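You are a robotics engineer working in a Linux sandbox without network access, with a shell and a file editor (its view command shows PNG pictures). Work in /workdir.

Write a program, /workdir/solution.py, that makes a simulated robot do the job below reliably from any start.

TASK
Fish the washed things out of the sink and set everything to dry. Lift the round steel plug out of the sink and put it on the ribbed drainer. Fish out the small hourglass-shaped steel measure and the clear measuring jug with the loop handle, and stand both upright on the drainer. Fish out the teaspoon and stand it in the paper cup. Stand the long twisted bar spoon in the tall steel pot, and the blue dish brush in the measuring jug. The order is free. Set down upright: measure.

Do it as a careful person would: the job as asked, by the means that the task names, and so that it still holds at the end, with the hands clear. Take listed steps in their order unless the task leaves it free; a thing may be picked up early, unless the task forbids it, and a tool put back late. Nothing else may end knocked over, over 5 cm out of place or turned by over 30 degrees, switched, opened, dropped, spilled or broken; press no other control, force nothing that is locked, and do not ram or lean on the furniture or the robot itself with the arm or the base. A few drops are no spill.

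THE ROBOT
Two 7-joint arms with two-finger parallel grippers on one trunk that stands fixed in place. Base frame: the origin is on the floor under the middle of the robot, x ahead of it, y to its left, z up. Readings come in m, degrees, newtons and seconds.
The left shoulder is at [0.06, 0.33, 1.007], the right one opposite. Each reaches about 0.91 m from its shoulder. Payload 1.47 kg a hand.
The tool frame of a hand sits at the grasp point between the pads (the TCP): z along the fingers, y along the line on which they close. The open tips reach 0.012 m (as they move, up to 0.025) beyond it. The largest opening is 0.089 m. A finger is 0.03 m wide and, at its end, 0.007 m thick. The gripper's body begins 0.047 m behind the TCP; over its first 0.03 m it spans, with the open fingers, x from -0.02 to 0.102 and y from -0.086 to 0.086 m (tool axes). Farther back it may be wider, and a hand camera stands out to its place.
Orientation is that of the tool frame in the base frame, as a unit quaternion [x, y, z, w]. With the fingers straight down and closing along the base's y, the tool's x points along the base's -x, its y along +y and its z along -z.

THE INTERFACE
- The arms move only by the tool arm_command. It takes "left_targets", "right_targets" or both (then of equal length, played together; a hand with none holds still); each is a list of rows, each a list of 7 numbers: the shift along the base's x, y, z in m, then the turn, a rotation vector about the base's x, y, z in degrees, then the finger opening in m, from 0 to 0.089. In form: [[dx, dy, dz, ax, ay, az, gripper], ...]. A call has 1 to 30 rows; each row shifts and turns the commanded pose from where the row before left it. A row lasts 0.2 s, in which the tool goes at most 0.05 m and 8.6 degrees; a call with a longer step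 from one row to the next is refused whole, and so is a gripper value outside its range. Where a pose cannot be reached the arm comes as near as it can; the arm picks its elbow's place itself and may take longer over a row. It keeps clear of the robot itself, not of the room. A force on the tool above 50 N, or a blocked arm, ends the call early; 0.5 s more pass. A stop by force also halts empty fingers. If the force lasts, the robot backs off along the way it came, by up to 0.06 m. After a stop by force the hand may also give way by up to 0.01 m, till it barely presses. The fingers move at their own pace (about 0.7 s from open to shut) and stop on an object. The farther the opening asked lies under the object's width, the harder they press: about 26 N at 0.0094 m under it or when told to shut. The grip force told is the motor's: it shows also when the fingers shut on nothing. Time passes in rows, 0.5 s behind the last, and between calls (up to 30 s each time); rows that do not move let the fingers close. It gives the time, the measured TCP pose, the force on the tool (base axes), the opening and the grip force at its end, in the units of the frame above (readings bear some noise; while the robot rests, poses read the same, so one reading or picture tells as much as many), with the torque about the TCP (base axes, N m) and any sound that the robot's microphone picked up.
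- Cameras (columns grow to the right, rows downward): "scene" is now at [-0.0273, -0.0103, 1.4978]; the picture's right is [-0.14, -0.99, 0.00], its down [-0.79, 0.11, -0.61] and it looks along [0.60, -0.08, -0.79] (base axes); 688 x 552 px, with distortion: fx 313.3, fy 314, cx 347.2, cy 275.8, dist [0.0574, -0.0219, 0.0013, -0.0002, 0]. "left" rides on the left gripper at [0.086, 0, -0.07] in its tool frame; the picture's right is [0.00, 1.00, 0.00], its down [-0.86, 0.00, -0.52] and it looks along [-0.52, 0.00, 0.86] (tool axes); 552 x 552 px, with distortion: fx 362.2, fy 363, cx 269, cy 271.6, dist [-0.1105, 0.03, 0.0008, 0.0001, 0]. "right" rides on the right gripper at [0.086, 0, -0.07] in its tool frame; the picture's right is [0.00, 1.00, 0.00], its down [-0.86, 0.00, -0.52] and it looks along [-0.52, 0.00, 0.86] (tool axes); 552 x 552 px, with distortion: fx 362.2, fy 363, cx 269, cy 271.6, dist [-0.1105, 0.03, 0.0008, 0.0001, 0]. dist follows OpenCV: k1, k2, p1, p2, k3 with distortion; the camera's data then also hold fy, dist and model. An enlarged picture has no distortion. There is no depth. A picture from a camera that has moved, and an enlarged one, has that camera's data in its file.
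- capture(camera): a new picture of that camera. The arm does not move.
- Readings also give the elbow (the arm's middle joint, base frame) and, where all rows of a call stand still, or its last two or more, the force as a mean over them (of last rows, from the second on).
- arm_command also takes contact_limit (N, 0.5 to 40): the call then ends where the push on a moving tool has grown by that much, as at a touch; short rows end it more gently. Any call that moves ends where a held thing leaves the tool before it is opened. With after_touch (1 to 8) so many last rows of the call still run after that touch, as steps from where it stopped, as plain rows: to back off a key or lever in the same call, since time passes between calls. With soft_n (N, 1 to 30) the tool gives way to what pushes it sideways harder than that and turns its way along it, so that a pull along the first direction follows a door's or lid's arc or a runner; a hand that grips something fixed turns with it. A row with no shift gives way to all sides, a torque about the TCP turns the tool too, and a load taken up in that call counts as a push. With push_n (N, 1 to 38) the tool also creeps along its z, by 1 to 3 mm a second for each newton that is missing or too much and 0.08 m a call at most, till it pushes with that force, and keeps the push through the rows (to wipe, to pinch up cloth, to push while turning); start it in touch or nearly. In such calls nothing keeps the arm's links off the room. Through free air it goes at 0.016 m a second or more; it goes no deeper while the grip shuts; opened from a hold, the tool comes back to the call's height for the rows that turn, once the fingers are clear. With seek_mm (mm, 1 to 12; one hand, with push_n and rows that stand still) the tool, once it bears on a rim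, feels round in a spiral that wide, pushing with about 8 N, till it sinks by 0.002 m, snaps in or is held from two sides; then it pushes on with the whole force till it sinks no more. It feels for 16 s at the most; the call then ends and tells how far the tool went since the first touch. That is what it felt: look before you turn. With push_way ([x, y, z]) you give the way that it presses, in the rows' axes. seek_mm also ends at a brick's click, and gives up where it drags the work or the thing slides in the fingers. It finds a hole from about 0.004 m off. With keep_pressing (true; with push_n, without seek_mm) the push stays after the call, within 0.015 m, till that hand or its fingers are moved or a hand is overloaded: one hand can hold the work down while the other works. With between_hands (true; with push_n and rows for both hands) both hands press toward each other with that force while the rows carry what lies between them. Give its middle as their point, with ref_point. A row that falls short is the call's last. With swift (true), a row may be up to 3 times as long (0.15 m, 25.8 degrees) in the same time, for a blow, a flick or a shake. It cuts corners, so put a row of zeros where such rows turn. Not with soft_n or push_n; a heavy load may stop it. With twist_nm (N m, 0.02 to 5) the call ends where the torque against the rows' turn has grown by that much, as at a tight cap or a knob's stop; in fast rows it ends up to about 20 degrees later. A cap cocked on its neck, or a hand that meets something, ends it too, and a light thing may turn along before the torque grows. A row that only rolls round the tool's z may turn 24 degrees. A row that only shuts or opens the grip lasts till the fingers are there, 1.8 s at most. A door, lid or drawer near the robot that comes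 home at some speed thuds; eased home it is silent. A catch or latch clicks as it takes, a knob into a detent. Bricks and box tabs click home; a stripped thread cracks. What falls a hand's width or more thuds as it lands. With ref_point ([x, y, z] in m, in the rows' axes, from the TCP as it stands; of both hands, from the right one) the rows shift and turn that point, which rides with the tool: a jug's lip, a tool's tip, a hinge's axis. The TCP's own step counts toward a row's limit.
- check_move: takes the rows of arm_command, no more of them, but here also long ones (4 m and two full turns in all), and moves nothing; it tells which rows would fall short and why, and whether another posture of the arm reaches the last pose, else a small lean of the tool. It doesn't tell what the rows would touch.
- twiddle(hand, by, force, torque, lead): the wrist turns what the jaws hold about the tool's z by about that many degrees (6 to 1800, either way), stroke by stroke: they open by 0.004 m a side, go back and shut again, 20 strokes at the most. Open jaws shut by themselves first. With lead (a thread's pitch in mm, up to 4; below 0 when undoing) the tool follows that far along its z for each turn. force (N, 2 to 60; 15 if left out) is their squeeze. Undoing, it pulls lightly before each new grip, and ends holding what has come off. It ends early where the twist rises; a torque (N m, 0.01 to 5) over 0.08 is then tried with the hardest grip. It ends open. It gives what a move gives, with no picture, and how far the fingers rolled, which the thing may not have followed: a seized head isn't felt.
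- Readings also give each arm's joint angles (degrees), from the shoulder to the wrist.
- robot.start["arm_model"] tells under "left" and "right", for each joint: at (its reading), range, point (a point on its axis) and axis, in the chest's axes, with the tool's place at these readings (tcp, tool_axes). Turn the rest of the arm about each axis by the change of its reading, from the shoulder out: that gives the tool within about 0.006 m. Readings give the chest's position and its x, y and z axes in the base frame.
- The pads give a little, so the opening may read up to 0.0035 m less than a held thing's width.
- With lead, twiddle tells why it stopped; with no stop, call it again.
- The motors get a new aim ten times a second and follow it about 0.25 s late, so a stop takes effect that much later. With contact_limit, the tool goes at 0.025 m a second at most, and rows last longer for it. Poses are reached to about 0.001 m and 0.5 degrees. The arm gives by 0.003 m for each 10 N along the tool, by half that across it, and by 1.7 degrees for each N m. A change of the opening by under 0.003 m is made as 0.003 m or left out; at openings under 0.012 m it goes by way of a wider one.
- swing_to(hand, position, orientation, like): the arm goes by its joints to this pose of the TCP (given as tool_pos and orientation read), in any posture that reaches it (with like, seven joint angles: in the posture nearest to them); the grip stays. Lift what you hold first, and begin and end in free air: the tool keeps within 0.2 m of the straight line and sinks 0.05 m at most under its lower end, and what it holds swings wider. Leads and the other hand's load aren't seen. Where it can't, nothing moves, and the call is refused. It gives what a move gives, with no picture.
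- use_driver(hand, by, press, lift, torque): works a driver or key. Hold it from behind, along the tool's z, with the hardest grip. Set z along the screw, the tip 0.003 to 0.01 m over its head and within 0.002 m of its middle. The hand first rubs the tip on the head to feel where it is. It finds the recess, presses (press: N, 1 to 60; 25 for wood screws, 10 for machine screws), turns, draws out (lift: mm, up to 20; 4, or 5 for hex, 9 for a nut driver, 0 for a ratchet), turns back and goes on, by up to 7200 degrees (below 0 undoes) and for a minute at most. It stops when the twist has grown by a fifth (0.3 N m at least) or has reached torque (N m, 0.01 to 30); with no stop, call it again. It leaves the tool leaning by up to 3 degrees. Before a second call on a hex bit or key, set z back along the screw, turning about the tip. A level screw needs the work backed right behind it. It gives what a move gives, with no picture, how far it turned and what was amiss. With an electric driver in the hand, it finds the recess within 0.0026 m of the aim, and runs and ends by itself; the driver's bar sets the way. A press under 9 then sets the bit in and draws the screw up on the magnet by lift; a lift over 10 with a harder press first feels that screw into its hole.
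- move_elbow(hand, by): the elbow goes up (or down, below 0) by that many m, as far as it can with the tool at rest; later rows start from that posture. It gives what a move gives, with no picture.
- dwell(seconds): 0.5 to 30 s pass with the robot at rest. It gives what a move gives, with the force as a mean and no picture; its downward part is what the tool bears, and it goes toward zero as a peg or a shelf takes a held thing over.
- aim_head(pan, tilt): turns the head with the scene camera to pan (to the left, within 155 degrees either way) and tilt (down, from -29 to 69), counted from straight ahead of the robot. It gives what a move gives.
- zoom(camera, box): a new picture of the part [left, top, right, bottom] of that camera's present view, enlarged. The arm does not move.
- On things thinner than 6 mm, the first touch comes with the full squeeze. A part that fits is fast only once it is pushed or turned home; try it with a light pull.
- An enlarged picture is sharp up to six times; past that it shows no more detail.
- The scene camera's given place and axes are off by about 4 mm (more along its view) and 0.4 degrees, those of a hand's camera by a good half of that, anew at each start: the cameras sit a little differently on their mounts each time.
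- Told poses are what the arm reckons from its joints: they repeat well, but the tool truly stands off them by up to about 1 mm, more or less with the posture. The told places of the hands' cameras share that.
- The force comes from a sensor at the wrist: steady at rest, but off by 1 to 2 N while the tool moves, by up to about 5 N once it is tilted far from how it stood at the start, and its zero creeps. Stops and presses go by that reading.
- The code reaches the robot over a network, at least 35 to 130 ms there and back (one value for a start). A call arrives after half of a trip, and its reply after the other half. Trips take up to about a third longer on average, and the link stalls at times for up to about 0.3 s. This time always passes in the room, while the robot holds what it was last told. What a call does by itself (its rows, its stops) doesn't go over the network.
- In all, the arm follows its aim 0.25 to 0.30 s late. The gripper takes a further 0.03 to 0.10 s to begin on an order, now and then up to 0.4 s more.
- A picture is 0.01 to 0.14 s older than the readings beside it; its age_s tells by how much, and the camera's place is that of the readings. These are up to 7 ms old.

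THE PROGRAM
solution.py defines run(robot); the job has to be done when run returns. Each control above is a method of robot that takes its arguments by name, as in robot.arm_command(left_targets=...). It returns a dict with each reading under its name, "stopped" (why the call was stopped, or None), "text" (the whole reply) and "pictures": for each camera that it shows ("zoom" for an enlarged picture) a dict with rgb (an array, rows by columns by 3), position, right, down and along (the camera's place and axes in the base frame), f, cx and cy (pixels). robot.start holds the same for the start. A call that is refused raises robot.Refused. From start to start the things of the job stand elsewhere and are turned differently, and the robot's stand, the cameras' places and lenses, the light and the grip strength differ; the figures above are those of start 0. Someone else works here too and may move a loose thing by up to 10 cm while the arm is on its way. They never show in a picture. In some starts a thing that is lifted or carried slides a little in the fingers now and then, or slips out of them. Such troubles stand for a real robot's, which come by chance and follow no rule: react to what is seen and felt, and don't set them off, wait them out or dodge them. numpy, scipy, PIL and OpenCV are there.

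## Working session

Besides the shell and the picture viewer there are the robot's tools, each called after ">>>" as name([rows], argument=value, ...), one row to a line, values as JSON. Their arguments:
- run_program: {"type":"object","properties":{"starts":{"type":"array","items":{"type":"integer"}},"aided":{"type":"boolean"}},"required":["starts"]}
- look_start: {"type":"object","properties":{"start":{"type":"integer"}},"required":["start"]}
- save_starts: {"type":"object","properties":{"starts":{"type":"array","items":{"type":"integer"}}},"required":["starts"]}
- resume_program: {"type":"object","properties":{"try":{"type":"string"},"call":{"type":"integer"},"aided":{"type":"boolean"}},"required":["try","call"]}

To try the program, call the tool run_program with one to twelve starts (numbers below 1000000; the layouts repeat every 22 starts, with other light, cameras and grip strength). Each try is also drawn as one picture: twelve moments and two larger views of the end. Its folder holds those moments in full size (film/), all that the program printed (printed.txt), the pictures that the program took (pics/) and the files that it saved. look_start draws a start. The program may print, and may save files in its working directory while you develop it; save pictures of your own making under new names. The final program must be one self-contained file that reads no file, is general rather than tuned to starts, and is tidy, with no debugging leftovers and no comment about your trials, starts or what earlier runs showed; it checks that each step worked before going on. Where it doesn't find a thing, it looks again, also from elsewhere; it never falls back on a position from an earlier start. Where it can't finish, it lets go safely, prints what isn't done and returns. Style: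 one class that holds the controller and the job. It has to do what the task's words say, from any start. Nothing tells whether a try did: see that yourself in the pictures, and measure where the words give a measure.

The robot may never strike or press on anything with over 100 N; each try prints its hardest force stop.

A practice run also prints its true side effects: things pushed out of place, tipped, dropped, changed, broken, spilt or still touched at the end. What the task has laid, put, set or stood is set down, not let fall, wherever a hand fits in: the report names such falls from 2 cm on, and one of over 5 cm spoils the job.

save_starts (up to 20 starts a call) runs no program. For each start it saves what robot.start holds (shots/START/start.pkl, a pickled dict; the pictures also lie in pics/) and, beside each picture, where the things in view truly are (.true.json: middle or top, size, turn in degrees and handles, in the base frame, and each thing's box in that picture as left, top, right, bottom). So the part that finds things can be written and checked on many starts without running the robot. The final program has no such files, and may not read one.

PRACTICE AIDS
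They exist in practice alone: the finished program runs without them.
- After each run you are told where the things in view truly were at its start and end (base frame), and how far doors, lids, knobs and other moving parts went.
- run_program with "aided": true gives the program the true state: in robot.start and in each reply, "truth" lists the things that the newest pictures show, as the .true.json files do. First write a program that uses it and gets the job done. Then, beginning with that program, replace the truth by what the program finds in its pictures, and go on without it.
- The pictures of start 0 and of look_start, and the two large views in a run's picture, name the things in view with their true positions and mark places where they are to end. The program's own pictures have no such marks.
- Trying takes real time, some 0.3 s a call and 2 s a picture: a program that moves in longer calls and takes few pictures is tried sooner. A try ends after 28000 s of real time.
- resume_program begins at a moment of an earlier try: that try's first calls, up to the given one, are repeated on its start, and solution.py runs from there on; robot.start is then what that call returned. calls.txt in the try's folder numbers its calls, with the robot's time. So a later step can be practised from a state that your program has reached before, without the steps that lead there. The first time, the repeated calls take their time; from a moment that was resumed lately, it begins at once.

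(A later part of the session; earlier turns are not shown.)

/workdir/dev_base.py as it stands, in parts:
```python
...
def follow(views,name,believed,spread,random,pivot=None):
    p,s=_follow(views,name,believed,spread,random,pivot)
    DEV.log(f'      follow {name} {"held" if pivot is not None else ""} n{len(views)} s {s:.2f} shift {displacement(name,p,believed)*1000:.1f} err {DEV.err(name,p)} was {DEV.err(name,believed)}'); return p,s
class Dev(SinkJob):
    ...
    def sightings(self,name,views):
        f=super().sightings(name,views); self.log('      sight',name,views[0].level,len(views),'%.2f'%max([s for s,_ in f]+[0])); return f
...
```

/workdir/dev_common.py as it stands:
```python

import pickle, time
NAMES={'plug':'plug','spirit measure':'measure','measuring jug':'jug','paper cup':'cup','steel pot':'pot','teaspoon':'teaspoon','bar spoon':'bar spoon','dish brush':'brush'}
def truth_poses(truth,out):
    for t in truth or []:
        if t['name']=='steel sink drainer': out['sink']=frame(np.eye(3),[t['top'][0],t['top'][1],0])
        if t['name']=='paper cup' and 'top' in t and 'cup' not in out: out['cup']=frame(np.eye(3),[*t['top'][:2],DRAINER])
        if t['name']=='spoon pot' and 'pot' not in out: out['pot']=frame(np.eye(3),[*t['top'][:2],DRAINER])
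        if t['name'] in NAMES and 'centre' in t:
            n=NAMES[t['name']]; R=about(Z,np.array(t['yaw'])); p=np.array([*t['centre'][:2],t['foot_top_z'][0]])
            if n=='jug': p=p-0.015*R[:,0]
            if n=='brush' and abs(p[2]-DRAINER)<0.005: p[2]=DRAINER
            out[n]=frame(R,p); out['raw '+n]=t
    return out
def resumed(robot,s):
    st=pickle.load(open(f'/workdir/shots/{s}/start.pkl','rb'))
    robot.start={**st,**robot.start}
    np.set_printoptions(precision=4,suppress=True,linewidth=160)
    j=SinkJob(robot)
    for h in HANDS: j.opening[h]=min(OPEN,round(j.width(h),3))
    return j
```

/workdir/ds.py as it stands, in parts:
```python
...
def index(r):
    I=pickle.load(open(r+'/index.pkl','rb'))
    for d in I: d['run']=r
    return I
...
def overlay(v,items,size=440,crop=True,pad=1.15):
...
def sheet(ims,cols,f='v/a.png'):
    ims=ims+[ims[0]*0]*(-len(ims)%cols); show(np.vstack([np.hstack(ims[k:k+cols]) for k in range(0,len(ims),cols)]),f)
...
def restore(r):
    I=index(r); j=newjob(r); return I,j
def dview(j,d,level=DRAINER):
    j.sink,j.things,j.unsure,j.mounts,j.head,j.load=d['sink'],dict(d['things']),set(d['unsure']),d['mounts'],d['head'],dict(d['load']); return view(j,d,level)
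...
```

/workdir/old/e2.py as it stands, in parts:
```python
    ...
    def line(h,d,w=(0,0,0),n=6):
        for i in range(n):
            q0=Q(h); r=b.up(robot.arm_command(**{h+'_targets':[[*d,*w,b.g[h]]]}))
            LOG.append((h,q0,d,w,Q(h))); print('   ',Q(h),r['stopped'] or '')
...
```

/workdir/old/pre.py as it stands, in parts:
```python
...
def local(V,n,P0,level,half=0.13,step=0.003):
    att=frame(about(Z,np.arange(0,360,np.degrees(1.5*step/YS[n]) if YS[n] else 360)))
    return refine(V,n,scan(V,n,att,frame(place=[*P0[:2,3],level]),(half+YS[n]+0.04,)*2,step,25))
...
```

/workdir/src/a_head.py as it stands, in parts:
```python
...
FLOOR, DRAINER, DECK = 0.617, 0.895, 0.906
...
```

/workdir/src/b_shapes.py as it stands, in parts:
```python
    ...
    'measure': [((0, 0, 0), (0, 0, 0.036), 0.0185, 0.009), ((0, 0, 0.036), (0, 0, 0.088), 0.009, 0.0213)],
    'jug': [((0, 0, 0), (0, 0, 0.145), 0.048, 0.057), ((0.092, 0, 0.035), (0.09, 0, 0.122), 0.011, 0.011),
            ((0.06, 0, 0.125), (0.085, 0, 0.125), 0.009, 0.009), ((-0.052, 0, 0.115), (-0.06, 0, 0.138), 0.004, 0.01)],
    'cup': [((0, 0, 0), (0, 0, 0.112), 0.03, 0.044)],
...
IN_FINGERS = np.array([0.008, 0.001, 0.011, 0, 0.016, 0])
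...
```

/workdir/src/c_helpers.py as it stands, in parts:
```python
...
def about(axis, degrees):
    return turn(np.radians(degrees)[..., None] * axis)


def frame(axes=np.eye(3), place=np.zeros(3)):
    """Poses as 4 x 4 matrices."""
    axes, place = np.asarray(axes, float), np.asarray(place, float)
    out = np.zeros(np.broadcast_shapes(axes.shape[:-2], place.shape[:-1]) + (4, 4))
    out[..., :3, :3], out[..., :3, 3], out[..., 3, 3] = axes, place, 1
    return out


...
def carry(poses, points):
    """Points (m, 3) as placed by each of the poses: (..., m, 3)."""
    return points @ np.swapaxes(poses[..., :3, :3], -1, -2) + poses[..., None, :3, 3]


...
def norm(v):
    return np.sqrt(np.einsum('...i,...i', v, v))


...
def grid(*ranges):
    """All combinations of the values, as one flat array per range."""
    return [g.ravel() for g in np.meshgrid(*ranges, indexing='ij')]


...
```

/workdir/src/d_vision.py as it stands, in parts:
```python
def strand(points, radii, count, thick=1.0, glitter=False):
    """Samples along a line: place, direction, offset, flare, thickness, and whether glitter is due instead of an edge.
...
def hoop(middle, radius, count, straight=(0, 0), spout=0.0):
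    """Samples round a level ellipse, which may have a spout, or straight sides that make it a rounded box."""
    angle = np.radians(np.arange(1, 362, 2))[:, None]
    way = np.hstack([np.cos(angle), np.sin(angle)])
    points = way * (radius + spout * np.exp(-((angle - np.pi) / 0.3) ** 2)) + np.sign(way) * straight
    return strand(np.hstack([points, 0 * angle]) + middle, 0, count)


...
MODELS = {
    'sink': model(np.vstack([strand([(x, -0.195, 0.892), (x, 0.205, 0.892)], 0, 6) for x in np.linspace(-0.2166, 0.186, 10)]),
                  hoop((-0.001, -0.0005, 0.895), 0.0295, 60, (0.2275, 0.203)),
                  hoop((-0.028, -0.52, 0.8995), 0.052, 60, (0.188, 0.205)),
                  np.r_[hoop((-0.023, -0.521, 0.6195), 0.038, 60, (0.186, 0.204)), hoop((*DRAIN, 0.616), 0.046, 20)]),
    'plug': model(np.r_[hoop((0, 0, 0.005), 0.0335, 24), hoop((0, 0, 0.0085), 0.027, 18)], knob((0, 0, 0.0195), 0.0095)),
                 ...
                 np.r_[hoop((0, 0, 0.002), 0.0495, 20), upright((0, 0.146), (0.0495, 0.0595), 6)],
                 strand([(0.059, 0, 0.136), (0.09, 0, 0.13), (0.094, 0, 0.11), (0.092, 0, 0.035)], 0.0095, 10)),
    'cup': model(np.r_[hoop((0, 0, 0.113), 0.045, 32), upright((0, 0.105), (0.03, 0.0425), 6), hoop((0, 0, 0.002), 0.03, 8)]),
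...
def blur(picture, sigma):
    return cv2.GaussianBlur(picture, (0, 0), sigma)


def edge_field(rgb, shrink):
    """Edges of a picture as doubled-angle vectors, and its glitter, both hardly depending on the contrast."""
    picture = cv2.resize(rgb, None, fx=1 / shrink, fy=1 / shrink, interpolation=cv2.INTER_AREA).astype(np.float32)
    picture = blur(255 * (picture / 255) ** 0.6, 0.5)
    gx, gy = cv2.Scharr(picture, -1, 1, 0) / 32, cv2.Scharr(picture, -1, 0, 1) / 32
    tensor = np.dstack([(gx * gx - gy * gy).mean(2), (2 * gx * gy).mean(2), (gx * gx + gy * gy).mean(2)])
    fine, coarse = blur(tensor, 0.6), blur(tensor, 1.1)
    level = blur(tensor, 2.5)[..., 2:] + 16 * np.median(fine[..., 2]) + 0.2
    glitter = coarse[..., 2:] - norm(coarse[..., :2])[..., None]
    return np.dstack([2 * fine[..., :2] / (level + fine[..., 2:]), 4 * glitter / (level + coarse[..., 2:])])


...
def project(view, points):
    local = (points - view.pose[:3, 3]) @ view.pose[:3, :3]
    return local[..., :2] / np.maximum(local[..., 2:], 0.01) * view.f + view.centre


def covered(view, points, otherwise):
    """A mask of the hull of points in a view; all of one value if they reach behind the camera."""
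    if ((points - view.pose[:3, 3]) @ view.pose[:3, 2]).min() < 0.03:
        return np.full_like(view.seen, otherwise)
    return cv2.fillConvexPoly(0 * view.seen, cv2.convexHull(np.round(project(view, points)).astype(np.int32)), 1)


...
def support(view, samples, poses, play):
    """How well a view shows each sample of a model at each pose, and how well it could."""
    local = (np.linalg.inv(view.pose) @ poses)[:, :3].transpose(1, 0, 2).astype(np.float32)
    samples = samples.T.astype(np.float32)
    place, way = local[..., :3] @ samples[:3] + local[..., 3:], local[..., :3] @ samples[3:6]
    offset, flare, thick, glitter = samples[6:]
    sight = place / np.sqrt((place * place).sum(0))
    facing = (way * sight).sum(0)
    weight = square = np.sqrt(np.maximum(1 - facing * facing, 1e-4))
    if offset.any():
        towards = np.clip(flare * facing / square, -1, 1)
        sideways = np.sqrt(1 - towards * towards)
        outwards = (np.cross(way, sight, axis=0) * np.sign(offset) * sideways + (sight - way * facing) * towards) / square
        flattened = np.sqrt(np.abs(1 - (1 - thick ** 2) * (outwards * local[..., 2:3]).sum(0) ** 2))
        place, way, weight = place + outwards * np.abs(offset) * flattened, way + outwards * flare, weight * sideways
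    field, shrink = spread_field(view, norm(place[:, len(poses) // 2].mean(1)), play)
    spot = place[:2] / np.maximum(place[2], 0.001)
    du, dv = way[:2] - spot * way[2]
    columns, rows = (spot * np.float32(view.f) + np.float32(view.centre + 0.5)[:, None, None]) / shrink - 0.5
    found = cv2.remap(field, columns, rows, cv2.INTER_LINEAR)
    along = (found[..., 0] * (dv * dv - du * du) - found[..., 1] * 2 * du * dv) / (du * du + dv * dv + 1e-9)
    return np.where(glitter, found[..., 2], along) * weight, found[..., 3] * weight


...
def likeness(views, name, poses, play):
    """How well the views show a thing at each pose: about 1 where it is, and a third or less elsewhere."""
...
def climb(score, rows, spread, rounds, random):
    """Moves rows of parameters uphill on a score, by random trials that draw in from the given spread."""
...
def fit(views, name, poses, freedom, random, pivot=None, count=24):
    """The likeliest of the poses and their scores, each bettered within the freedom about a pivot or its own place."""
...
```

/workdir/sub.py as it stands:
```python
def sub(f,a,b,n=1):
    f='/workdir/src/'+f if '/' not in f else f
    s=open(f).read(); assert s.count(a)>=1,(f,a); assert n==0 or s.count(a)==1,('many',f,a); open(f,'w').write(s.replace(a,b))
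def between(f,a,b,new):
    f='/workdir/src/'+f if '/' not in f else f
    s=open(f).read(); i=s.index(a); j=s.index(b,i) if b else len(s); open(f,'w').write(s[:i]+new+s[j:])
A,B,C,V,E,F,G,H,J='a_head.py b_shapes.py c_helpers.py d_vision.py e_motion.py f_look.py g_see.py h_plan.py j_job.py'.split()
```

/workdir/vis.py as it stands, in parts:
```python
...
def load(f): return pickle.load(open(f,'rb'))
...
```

```bash
cd /workdir
cat per.py; python - <<'E'
exec(open('ds.py').read())
ims=[]
for s,k in ((47,4),(48,3),(48,5),(44,4)):
    I,j=restore(f'/workdir/runs/018_start{s}')
    L=[d for d in I if d['tag'].startswith('final')]
    v=dview(j,L[k]); im=v.rgb.copy()
    for x in np.linspace(-0.2166, 0.186, 10):
        for dx in (-0.011,0.003):
            a,b=project(v,carry(j.sink,np.array([(x+dx,-0.215,0.893),(x+dx,0.215,0.893)])))
            cv2.line(im,tuple((a*16).astype(int).tolist()),tuple(((a+(b-a)*0.3)*16).astype(int).tolist()),(0,255,0),1,cv2.LINE_AA,4)
    ims.append(cv2.resize(im,(760,760),interpolation=cv2.INTER_CUBIC))
sheet(ims,2)
E
```

```text
from ds import *
def prepared(r,quiet=False):
    I=index(r); j=newjob(r); Sv=[d for d in I if d['tag'].startswith('survey')]; T=Sv[-1]['T']; T.setdefault('sink',frame(place=(0.631,0.32,0)))
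    first=[d for d in I if d['cam']=='scene'][0]; t=time.time()
    v=view(j,first,DRAINER)
    poses=scan([v],'sink',frame(about(Z,np.arange(-6,7,1.5))),frame(place=(0.6,-0.05,0)),(0.55,0.95),0.006)
    poses,scores=fit([v],'sink',poses,ON_LEVEL,j.random,count=8); j.sink=poses[scores.argmax()]
    far=norm((poses-T['sink'])[:,:2,3])>0.03
    row=f"{r.split('start')[-1]:>3s} {time.time()-t:.1f}s {scores.max():.2f}/{scores[far].max() if far.any() else 0:.2f} {np.round((j.sink-T['sink'])[:2,3]*1000)} {np.degrees(j.sink[1,0]):.1f}"
    V=[view(j,d,FLOOR if 'basin' in d['tag'] else DRAINER) for d in Sv if 'tile' not in d['tag'] and d['tag']!='survey head' and not d['tag'].endswith('basin 2')]
    t=time.time(); j.calibrate(V); row+=f" -> {np.round((j.sink-T['sink'])[:2,3]*1000)} {np.degrees(j.sink[1,0]):.2f} {time.time()-t:.1f}s"
    return j,I,V,T,row
if __name__=='__main__':
  print(' '*70,' '.join(n[:8].ljust(15) for n in SHAPES))
  for r in runs()[int(sys.argv[1])::int(sys.argv[2])]:
    j,I,V,T,row=prepared(r); t=time.time(); log={}; old=j.sightings
    def s2(n,v):
        f=old(n,v); log.setdefault(n,[]).extend(f); return f
    j.sightings=s2; j.locate(V); row=(row+f' {time.time()-t:.1f}s').ljust(70)
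    for n in SHAPES:
        e=[(s,displacement(n,P,T[n]),any(overlap(n,P,m,T[m]) for m in SHAPES if m!=n and m!=HOLDER.get(n))) for s,P in log[n]]
        row+=f" {max([s for s,d,o in e if d<0.01]+[0]):.2f}/{max([s for s,d,o in e if d>0.015 and not o]+[0]):.2f} "+(f"{displacement(n,j.things[n],T[n])*1000:4.1f}" if n in j.things else 'MISS')+' '
    print(row,flush=True)
```

View /workdir/v/a.png

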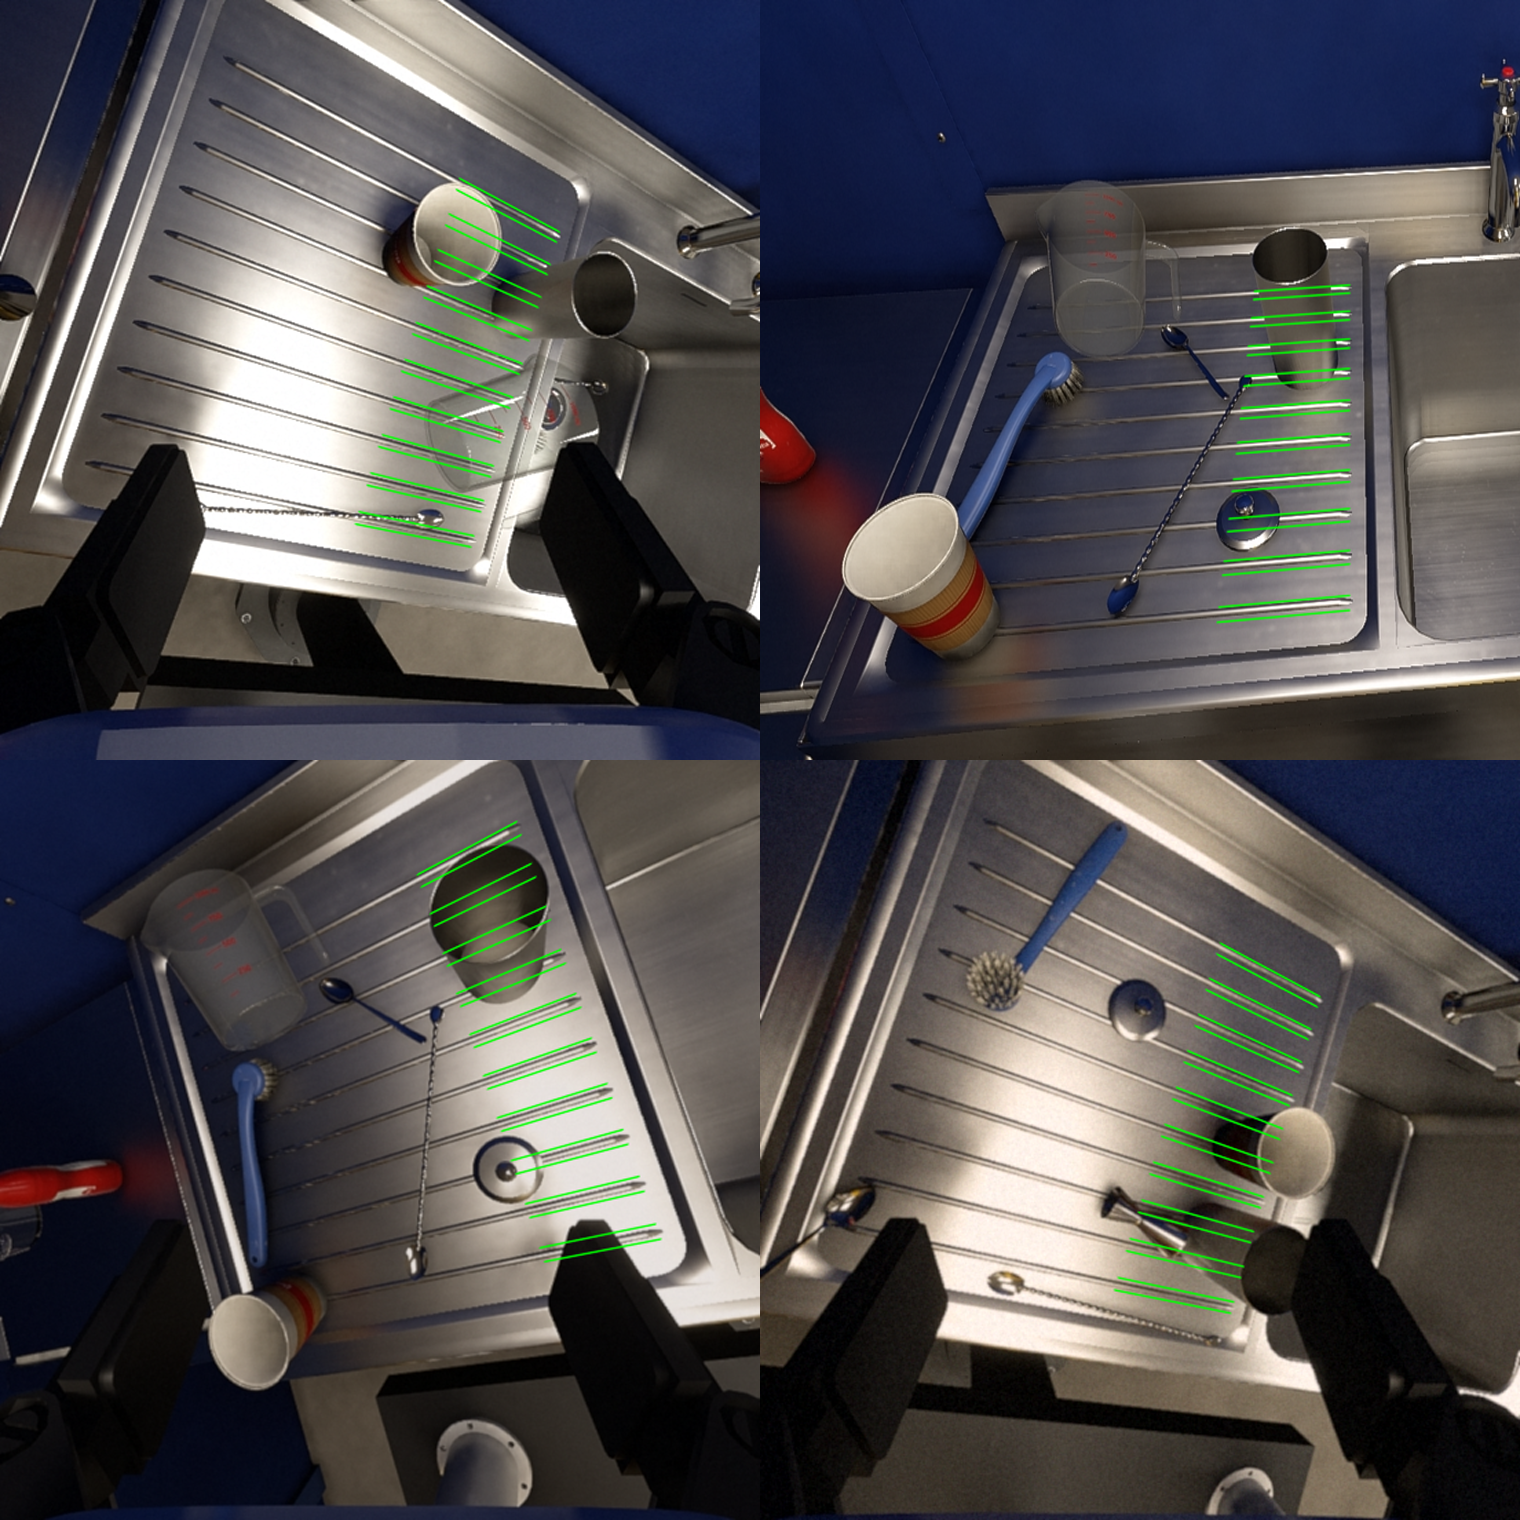

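```bash
cd /workdir; python - <<'E'
exec(open('ds.py').read())
I,j=restore('/workdir/runs/017_start23')
L=[d for d in I if d['tag']=='put plug'][:3]
V=[dview(j,d) for d in L]; j.state={**j.state,**L[0]['state']}
tool=j.tool('left'); P=tool@L[0]['load']['left'][1]
p,s=follow(V,'plug',P,IN_FINGERS,j.random,tool)
print(s,likeness(V,'plug',P,0.0012),[ (np.array(support(v,MODELS['plug'][0],x[None],0.0012))@MODELS['plug'][1]).ravel() for v in V for x in (P,p)])
sheet([overlay(v,[(MODELS['plug'][0],P),(MODELS['plug'][0],p)],500,pad=1.5) for v in V],3)
E
grep -A0 '!!\|== plan\|left the tool' runs/017_start25/log.txt | grep -v "^--" | cut -c1-140 | head -40
```

```text
0.8426272426400938 0.2718865702819381 [array([0.13 , 0.05 , 0.301, 0.609]), array([0.242, 0.427, 0.639, 0.623]), array([ 0.138, -0.088,  0.585,  0.476]), array([ 0.012, -0.004,  0.107,  0.025]), array([ 0.249, -0.004,  0.568,  0.002]), array([0.187, 0.153, 0.637, 0.275])]
  23.4 == plan jug end right 4.2 1s real 57
  56.9 !! slid jug 12 [-1  1  2] tilt 5/5
  72.3 == plan measure end left 3.1 2s real 167
  99.5 !! setback put measure : the left arm stopped: stopped (left hand): the held thing left the tool; the commanded pose is now the measu
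 162.2 == plan plug end left 3.4 1s real 375
 179.0 !! setback put plug : the left arm stopped: stopped (left hand): the held thing left the tool; the commanded pose is now the measured
 184.9 !! MOVED measure in search [0.837, -0.156, 0.637] -41.0 88 -> [0.758, -0.082, 0.637] 139.0 88
 237.7 == plan brush end left 0.2 1s real 553
 273.1 !! slid brush 10 [4 1 0] tilt 68/70
 274.9 !! setback put brush : not where expected: jug
 305.2 == plan bar spoon end left 0.4 0s real 751
 342.0 !! slid bar spoon 21 [0 1 4] tilt 80/82
 369.1 == plan teaspoon stopover right 11.2 5s real 940
 415.8 == plan teaspoon end left 3.8 1s real 1053
 440.5     stop arm_command stopped in row 6 (left hand): the held thing left the tool; the commanded pose is now the measured one None [[0.
 440.5 !! setback reach teaspoon : the left arm stopped: stopped in row 6 (left hand): the held thing left the tool; the commanded pose is n
 468.7 == plan teaspoon end left 3.5 1s real 1207
 476.8 !! setback reach teaspoon : not where expected: teaspoon
 493.9 == plan teaspoon end left 3.4 1s real 1279
 529.5     stop arm_command stopped in row 9 (left hand): the held thing left the tool; the commanded pose is now the measured one None [[0.
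 529.5 !! setback put teaspoon : the left arm stopped: stopped in row 9 (left hand): the held thing left the tool; the commanded pose is now
 633.3 !! setback search : not where expected: brush, jug, measure, plug
 662.0 !! MOVED jug in search [0.544, 0.236, 0.967] -37.0 0 -> [0.544, 0.166, 0.946] 19.0 84
 662.0 !! MOVED brush in search [0.547, 0.216, 1.016] 122.0 62 -> [0.477, -0.255, 0.651] -96.0 82
 670.9 !! MOVED brush in search [0.477, -0.255, 0.651] -96.0 82 -> [0.511, -0.27, 0.63] -87.0 138
```

View /workdir/v/a.png

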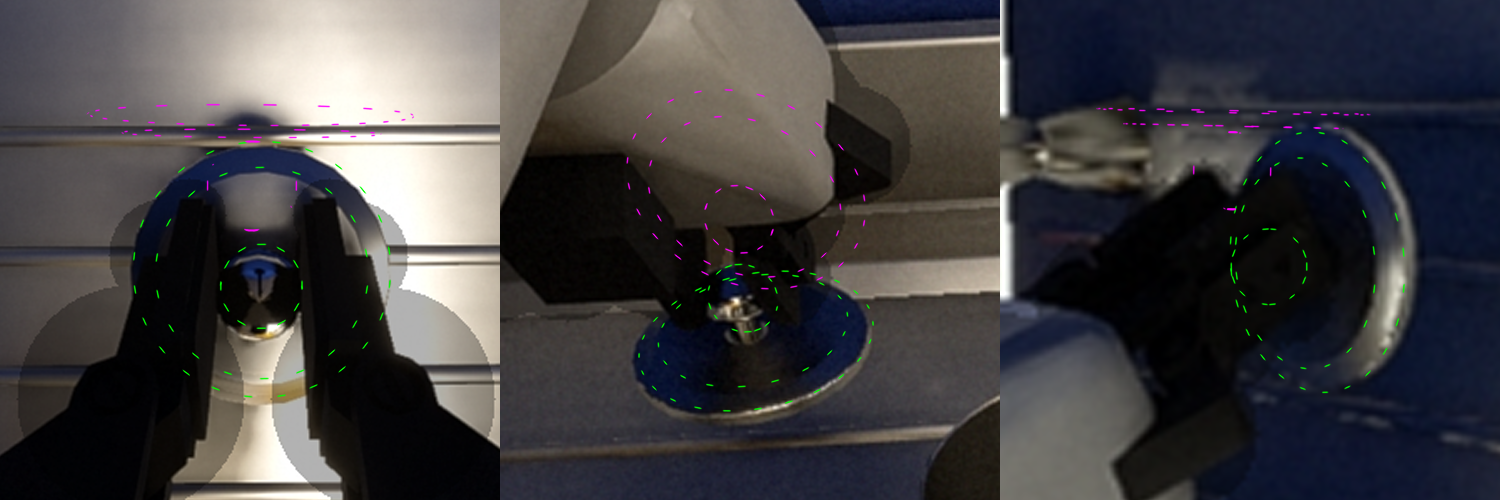

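```bash
cd /workdir; ls runs/017_start25 | grep -v "^d[0-9]"; grep -ril "side effect\|tipped" runs/017_start25 | head; tail -5 runs/017_start25/printed.txt | cut -c1-400; grep -o '"name": "[a-z ]*"' -h start0/pics/*.json shots/0/pics/*.true.json | sort | uniq -c; python -c "
import json;d=json.load(open('shots/0/pics/000_scene.true.json'));print({k:v for k,v in d.items() if k!='things'})"
```

```text
calls.txt
film
film.png
index.pkl
log.txt
pics
printed.txt
solution.py
start.pkl
662s !! MOVED brush in search [0.547, 0.216, 1.016] 122.0 62 -> [0.477, -0.255, 0.651] -96.0 82
671s !! MOVED brush in search [0.477, -0.255, 0.651] -96.0 82 -> [0.511, -0.27, 0.63] -87.0 138
not to be found: brush, jug, measure, plug
not done: jug, measure, plug, brush
723s S jug:er mea:el S plu:el S bru:el S bar:el tea:sr tea:el S tea:el S tea:el S S real 1857
      3 "name": "bar spoon"
      3 "name": "dish brush"
      3 "name": "jug"
      3 "name": "measuring jug"
      6 "name": "paper cup"
      3 "name": "plug"
      3 "name": "spirit measure"
      3 "name": "steel pot"
      3 "name": "steel sink drainer"
      3 "name": "teaspoon"
{'time_s': 0.0}
```

```bash
cd /workdir; cat > jugtest.py <<'E'
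from ds import *
import ds
CEN={'jug':[0.015,0,0.0725],'measure':[0,0,0.044],'plug':[0,0,0.0135],'teaspoon':[0,0,0.007],'bar spoon':[0,0,0.0035],'brush':[0,0,0.0195],'cup':[0,0,0.056],'pot':[0,0,0.065]}
def groups(I,level):
    """survey groups: a scene zoom followed by hand views"""
    out=[]
    for k,d in enumerate(I):
        if d['cam']=='scene' and d['things'] and (d['tag']=='search' or d['tag'].startswith('final')):
            g=[d]
            for e in I[k+1:k+3]:
                if e['cam']=='scene' or e['tag']!=d['tag']: break
                g.append(e)
            p=d['pic']; mid=np.array(p['position'])+np.array(p['along'])*1.0
            # level by where the middle of the picture points
            ray=np.array(p['along'])+np.array(p['right'])*(344-p['cx'])/p['f']+np.array(p['down'])*(276-p['cy'])/p['f']
            hit=np.array(p['position'])+ray*(0.95-p['position'][2])/ray[2]
            lv=DRAINER if abs(hit[1]-d['sink'][1,3])<0.15 else FLOOR
            if lv==level and len(g)==3: out.append(g)
    return out
E
python - <<'E'
import os; os.chdir('/workdir')
exec(open('jugtest.py').read())
g=ds.__dict__
old=g['edge_field']
def edge_field2(rgb,shrink,seen):
    picture = cv2.resize(rgb, None, fx=1 / shrink, fy=1 / shrink, interpolation=cv2.INTER_AREA).astype(np.float32)
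    picture = blur(255 * (picture / 255) ** 0.6, 0.5)
    gx, gy = cv2.Scharr(picture, -1, 1, 0) / 32, cv2.Scharr(picture, -1, 0, 1) / 32
    tensor = np.dstack([(gx * gx - gy * gy).mean(2), (2 * gx * gy).mean(2), (gx * gx + gy * gy).mean(2)])
    med=np.median(blur(tensor,0.6)[...,2])
    tensor*=cv2.resize(seen,tensor.shape[1::-1],interpolation=cv2.INTER_AREA)[...,None]**2
    fine, coarse = blur(tensor, 0.6), blur(tensor, 1.1)
    level = blur(tensor, 2.5)[..., 2:] + K * med + 0.2
    glitter = coarse[..., 2:] - norm(coarse[..., :2])[..., None]
    return np.dstack([2 * fine[..., :2] / (level + fine[..., 2:]), 4 * glitter / (level + coarse[..., 2:])])
for r in ['017_start25','018_start51','017_start40','017_start27','018_start44','018_start49']:
    I,j=restore('/workdir/runs/'+r)
    for G in groups(I,DRAINER)[:4]:
        t=G[-1]['T']['raw jug']
        if t['tilt']>5 and t['centre'][2]>0.8: continue
        row=f"{r} {G[0]['n']} z{t['centre'][2]} "
        for var,K,w in (('base',16,0),('mask',16,0.006),('mask',16,0.008),('mask',6,0.007)):
            V=[dview(j,d) for d in G]
            if var=='mask':
                for v in V:
                    for x in np.linspace(-0.2206,0.182,10):
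                        v.seen*=1-covered(v,carry(j.sink,np.transpose(grid((x-w,x+w),(-0.22,0.22),(0.893,)))),0)
                    for sh in (1,2,4): v.fields[sh]=edge_field2(v.rgb,sh,v.seen)
            j.tries.clear(); f=j.sightings('jug',V)
            e=[(s,norm(carry(P,np.array([CEN['jug']]))[0]-t['centre']),norm((P-G[-1]['T']['jug'])[:2,3])) for s,P in f]
            row+=f"| {max([s for s,d,b in e if d<0.006]+[0]):.2f} {max([s for s,d,b in e if b<0.015 and d>0.008]+[0]):.2f} {max([s for s,d,b in e if b>0.015]+[0]):.2f} "
        print(row,flush=True)
E
```

```text
017_start25 24 z0.967 | 0.60 0.57 0.48 | 0.68 0.69 0.00 | 0.68 0.58 0.00 | 0.86 0.73 0.00 
017_start25 30 z0.967 | 0.59 0.59 0.50 | 0.66 0.67 0.00 | 0.65 0.67 0.00 | 0.79 0.82 0.00 
017_start25 36 z0.967 | 0.64 0.64 0.46 | 0.75 0.74 0.00 | 0.75 0.67 0.00 | 0.91 0.81 0.00 
017_start25 46 z0.967 | 0.60 0.55 0.00 | 0.68 0.66 0.00 | 0.69 0.56 0.50 | 0.88 0.76 0.00 
018_start51 34 z0.967 | 0.84 0.82 0.00 | 0.95 0.88 0.00 | 1.05 0.83 0.00 | 1.19 0.99 0.00 
018_start51 40 z0.967 | 0.75 0.74 0.00 | 0.80 0.80 0.00 | 0.83 0.79 0.00 | 0.97 0.92 0.00 
018_start51 46 z0.967 | 0.96 1.02 0.00 | 0.96 1.05 0.00 | 1.00 1.01 0.00 | 1.17 1.15 0.00 
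017_start40 16 z0.689 | 0.00 0.00 0.50 | 0.00 0.00 0.44 | 0.00 0.00 0.44 | 0.00 0.00 0.45 
017_start40 86 z0.967 | 0.70 0.60 0.48 | 0.77 0.64 0.00 | 0.78 0.64 0.00 | 0.95 0.77 0.00 
018_start44 40 z0.665 | 0.00 0.00 0.43 | 0.00 0.00 0.43 | 0.00 0.00 0.42 | 0.00 0.00 0.46 
018_start44 46 z0.665 | 0.00 0.00 0.50 | 0.00 0.00 0.43 | 0.00 0.00 0.44 | 0.00 0.00 0.47 
018_start44 52 z0.665 | 0.00 0.00 0.47 | 0.00 0.00 0.42 | 0.00 0.00 0.40 | 0.00 0.00 0.42 
018_start49 32 z0.668 | 0.00 0.00 0.46 | 0.00 0.00 0.45 | 0.00 0.00 0.49 | 0.00 0.00 0.48 
018_start49 38 z0.668 | 0.00 0.00 0.42 | 0.00 0.00 0.40 | 0.00 0.00 0.37 | 0.00 0.00 0.39 
018_start49 44 z0.668 | 0.00 0.00 0.47 | 0.00 0.00 0.43 | 0.00 0.00 0.43 | 0.00 0.00 0.48 
```

```bash
cd /workdir; python - <<'E'
exec(open('jugtest.py').read())
ims=[]
prof=[(0.059, 0.136), (0.09, 0.13), (0.094, 0.11), (0.092, 0.035)]
E=np.vstack([strand([(x,y,z) for x,z in prof],0,10) for y in (-0.0105,0.0105)])
for r,ns in (('018_start51',(34,35,36,48)),('017_start40',(86,87,88)),('017_start39',(13,14,))):
    I,j=restore('/workdir/runs/'+r)
    for n in ns:
        d=I[n]; v=dview(j,d); P=d['T']['jug']
        v.seen[:]=1; g=v.rgb.astype(np.float32); v.rgb=np.clip(128+(g-blur(g,8))*3,0,255).astype(np.uint8)
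        ims.append(overlay(v,[(np.r_[E,hoop((0, 0, 0.146), 0.0595, 24, spout=0.0115),hoop((0,0,0.002),0.0495,12)],P)],500,pad=1.15))
sheet(ims,3)
E
```

```text
(no output)
```

View /workdir/v/a.png

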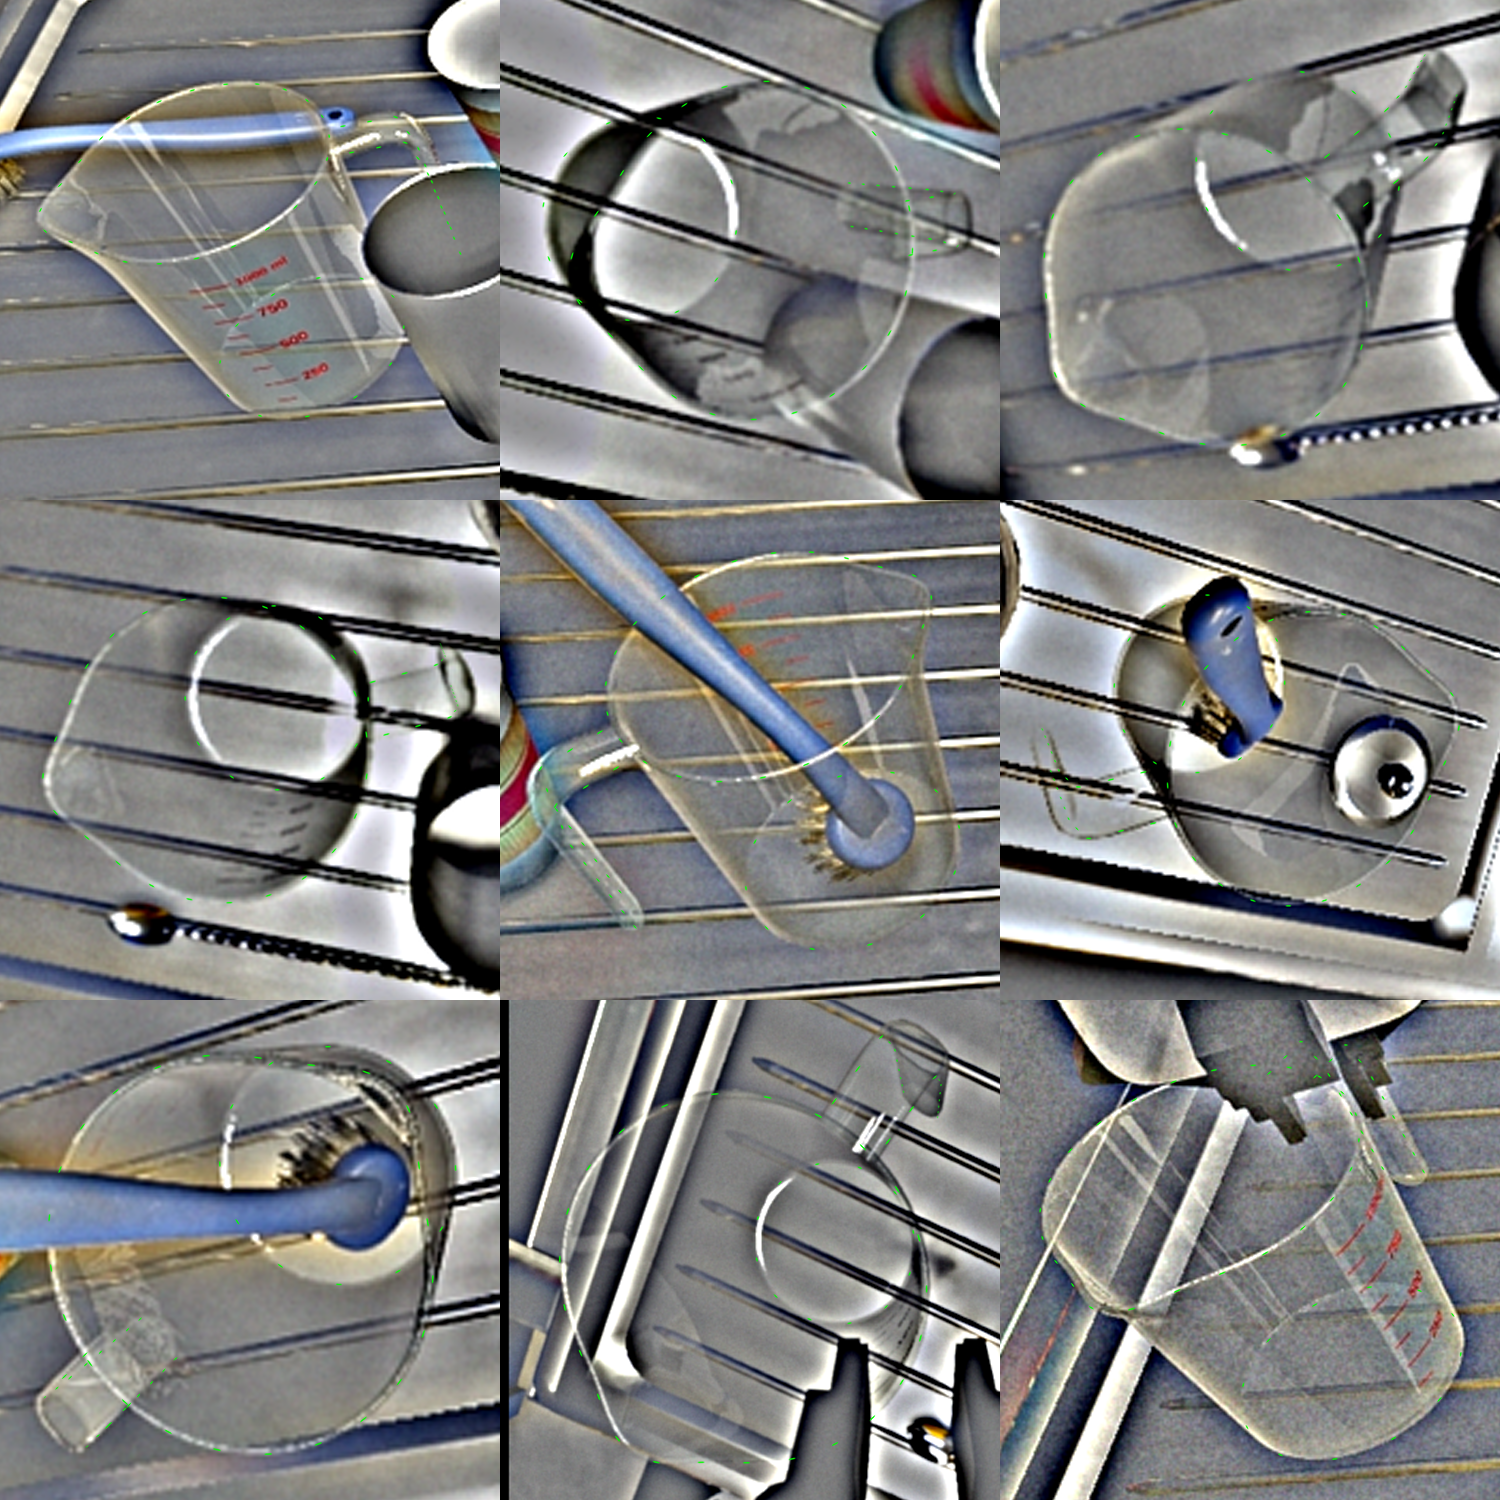

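```bash
cd /workdir; python - <<'E'
from sub import *
sub(V,"flattened = np.sqrt(np.abs(1 - (1 - thick ** 2) * (outwards * local[..., 2:3]).sum(0) ** 2))","flattened = np.sqrt(thick ** 2 + (1 - thick ** 2) * (outwards * local[..., 1:2]).sum(0) ** 2)")
E
cat > handle_fit.py <<'E'
exec(open('jugtest.py').read())
from scipy.optimize import minimize
C=[]
for r in sorted(glob.glob('runs/01[578]*/index.pkl')):
    I,j=restore(os.path.dirname(os.path.abspath(r)))
    L=[d for d in I if 'jug' in d['seen'] and d['things'] and d['T']['raw jug']['tilt']==0 and not any(d['load'].values()) and min(abs(d['T']['jug'][2,3]-z) for z in (FLOOR,DRAINER))<0.003]
    for d in L[::max(1,len(L)//5)][:5]:
        P=d['T']['jug']; v=dview(j,d,FLOOR if P[2,3]<0.8 else DRAINER)
        S=MODELS['jug'][0][:68]
        rows=climb(lambda t:support(v,S,(frame(place=np.c_[t[0],0*t[0,:,0]])@P),0.0012)[0].sum(1)[None],np.zeros((1,2)),0.0015,6,j.random)
        P=frame(place=(*rows[0],0))@P
        if support(v,MODELS['jug'][0][68:],P[None],0.0012)[1].mean()>0.4: 
            v.rgb=None; C.append((v,P))
print(len(C))
def M(p): return strand([(0.06,0,p[0]),(p[1],0,p[2]),(p[3],0,p[4]),(p[5],0,0.04)],p[6],12,p[7]/p[6])
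def sc(S): return np.mean([(lambda f,s:f.sum()/s.sum())(*support(v,S,P[None],0.0012)) for v,P in C])
print('old',sc(MODELS['jug'][0][68:]))
p=np.array([0.136,0.09,0.13,0.094,0.11,0.092,0.0105,0.004]); best=sc(M(p)); print(best)
for st in (0.003,0.0015,0.0007):
  for it in range(2):
    for k in range(8):
        for d in (-st,st):
            q=p.copy(); q[k]+=d; s=sc(M(q))
            if s>best: p,best=q,s
  print(p.round(4).tolist(),best)
S=M(p); print(np.mean([support(v,S,P[None],0.0012)[0][0] for v,P in C],0).round(2))
S=MODELS['jug'][0]; print(np.mean([support(v,S,P[None],0.0012)[0][0] for v,P in C],0).round(2))
E
timeout 550 python handle_fit.py
```

```text
33
old 0.20662077
0.23138872
[0.136, 0.093, 0.13, 0.097, 0.116, 0.092, 0.0105, 0.007] 0.2723796
[0.136, 0.0915, 0.13, 0.0955, 0.119, 0.0935, 0.0105, 0.0055] 0.3074251
[0.1353, 0.0908, 0.1314, 0.0962, 0.1204, 0.0935, 0.0105, 0.0062] 0.3158217
[0.3  0.35 0.32 0.12 0.19 0.17 0.16 0.1  0.14 0.17 0.19 0.16 0.32 0.34 0.28 0.14 0.18 0.21 0.15 0.06 0.16 0.21 0.22 0.24]
[ 0.21  0.27  0.26  0.34  0.37  0.4   0.39  0.41  0.36  0.4   0.42  0.4   0.38  0.4   0.41  0.35  0.34  0.31  0.18  0.29  0.35  0.33  0.39  0.48  0.47  0.43  0.4   0.33
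  0.41  0.39  0.37  0.4   0.34  0.23  0.19  0.18  0.32  0.33  0.26  0.32  0.37  0.27  0.23  0.26  0.22  0.3   0.25  0.25  0.36  0.4   0.31  0.33  0.33  0.21  0.25  0.35
  0.15  0.2   0.17  0.12  0.19  0.09  0.16  0.2   0.16  0.14  0.18  0.11  0.25  0.27  0.21 -0.    0.04  0.02 -0.04  0.06  0.08  0.06  0.29  0.24  0.12  0.11  0.15  0.08
  0.06  0.15  0.16  0.16]
```

```bash
cd /workdir; python - <<'E'
from sub import *
sub(V,"strand([(0.059, 0, 0.136), (0.09, 0, 0.13), (0.094, 0, 0.11), (0.092, 0, 0.035)], 0.0095, 10)),","strand([(0.06, 0, 0.135), (0.091, 0, 0.131), (0.096, 0, 0.12), (0.0935, 0, 0.04)], 0.0105, 12, 0.6)),")
sub(B,"((0.092, 0, 0.035), (0.09, 0, 0.122), 0.011, 0.011)","((0.093, 0, 0.035), (0.095, 0, 0.125), 0.011, 0.011)")
sub(B,"((0.06, 0, 0.125), (0.085, 0, 0.125), 0.009, 0.009)","((0.06, 0, 0.135), (0.09, 0, 0.131), 0.009, 0.009)")
E
cat > restfit.py <<'E'
exec(open('jugtest.py').read())
ims=[]
for r,n in (('018_start44','brush'),('018_start45','brush'),('018_start47','brush'),('018_start50','brush'),('017_start25','brush'),('017_start25','plug'),('018_start47','teaspoon'),('018_start49','teaspoon'),('018_start47','bar spoon')):
    I,j=restore('/workdir/runs/'+r); t=I[-1]['T']['raw '+n]; lv=FLOOR if t['centre'][2]<0.8 else DRAINER
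    Gs=groups(I,lv)[-3:]; Gs=[G for G in Gs if norm(np.subtract(G[-1]['T']['raw '+n]['centre'],t['centre']))<0.004]
    V=[dview(j,d,lv) for G in Gs for d in G]
    if n=='plug': R=about(Z,np.arange(0,360,5.))@about(X,np.array(139.))
    else:
        a,b=grid(np.arange(0,360,10.),np.arange(-12,13,3.)); R=about(Z,np.array(t['yaw']))@about(Y,b)@about(X,a)
        R=R[np.abs(np.degrees(np.arccos(R[:,2,2]))-t['tilt'])<8]
    P=frame(R,np.array(t['centre'])-R@CEN[n])
    P,s=fit(V,n,P,np.ones(6),j.random); P=P[s.argmax()]
    e=Rotation.from_matrix(P[:3,:3]).as_euler('xyz',degrees=True)
    print(r,n,len(V),'%.2f'%s.max(),'roll,pitch,yaw',e.round(0),'h %.4f'%(P[2,3]-lv),'truth',t['tilt'],t['yaw'],(carry(P,np.array([CEN[n]]))[0]-t['centre']).round(4),'handle',np.round(np.array(t['handles'][0])[2]-lv,3))
    v=max(V,key=lambda v:likeness([v],n,P,0.0012)); ims.append(overlay(v,[(MODELS[n][0],P)],420))
sheet(ims,3)
E
python restfit.py
```

```text
018_start44 brush 9 0.72 roll,pitch,yaw [-179.   -8.  163.] h 0.0352 truth 168 163.0 [-0.    -0.002  0.004] handle 0.009
018_start45 brush 9 0.85 roll,pitch,yaw [-151.   -1.  173.] h 0.0248 truth 142 171.0 [-0.001  0.    -0.004] handle 0.011
018_start47 brush 9 0.83 roll,pitch,yaw [-171.   -3.  -36.] h 0.0247 truth 168 -35.0 [-0.     0.001 -0.006] handle 0.009
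018_start50 brush 9 0.93 roll,pitch,yaw [141.  -8. -15.] h 0.0316 truth 138 -15.0 [0.002 0.002 0.004] handle 0.011
017_start25 brush 6 0.79 roll,pitch,yaw [140.  -9. -86.] h 0.0344 truth 138 -87.0 [0.004 0.001 0.007] handle 0.011
017_start25 plug 9 0.62 roll,pitch,yaw [139.  -8. -29.] h 0.0293 truth 139 -84.0 [0.004 0.    0.002] handle 0.01
018_start47 teaspoon 9 0.96 roll,pitch,yaw [-11.  -0. -81.] h -0.0017 truth 13 -82.0 [ 0.002  0.001 -0.002] handle 0.007
018_start49 teaspoon 9 0.88 roll,pitch,yaw [  18.   -1. -115.] h -0.0048 truth 18 -116.0 [-0.001  0.002 -0.005] handle 0.007
018_start47 bar spoon 9 1.56 roll,pitch,yaw [-170.   -0.  -82.] h 0.0088 truth 177 -82.0 [-0.002 -0.001  0.003] handle 0.002
```

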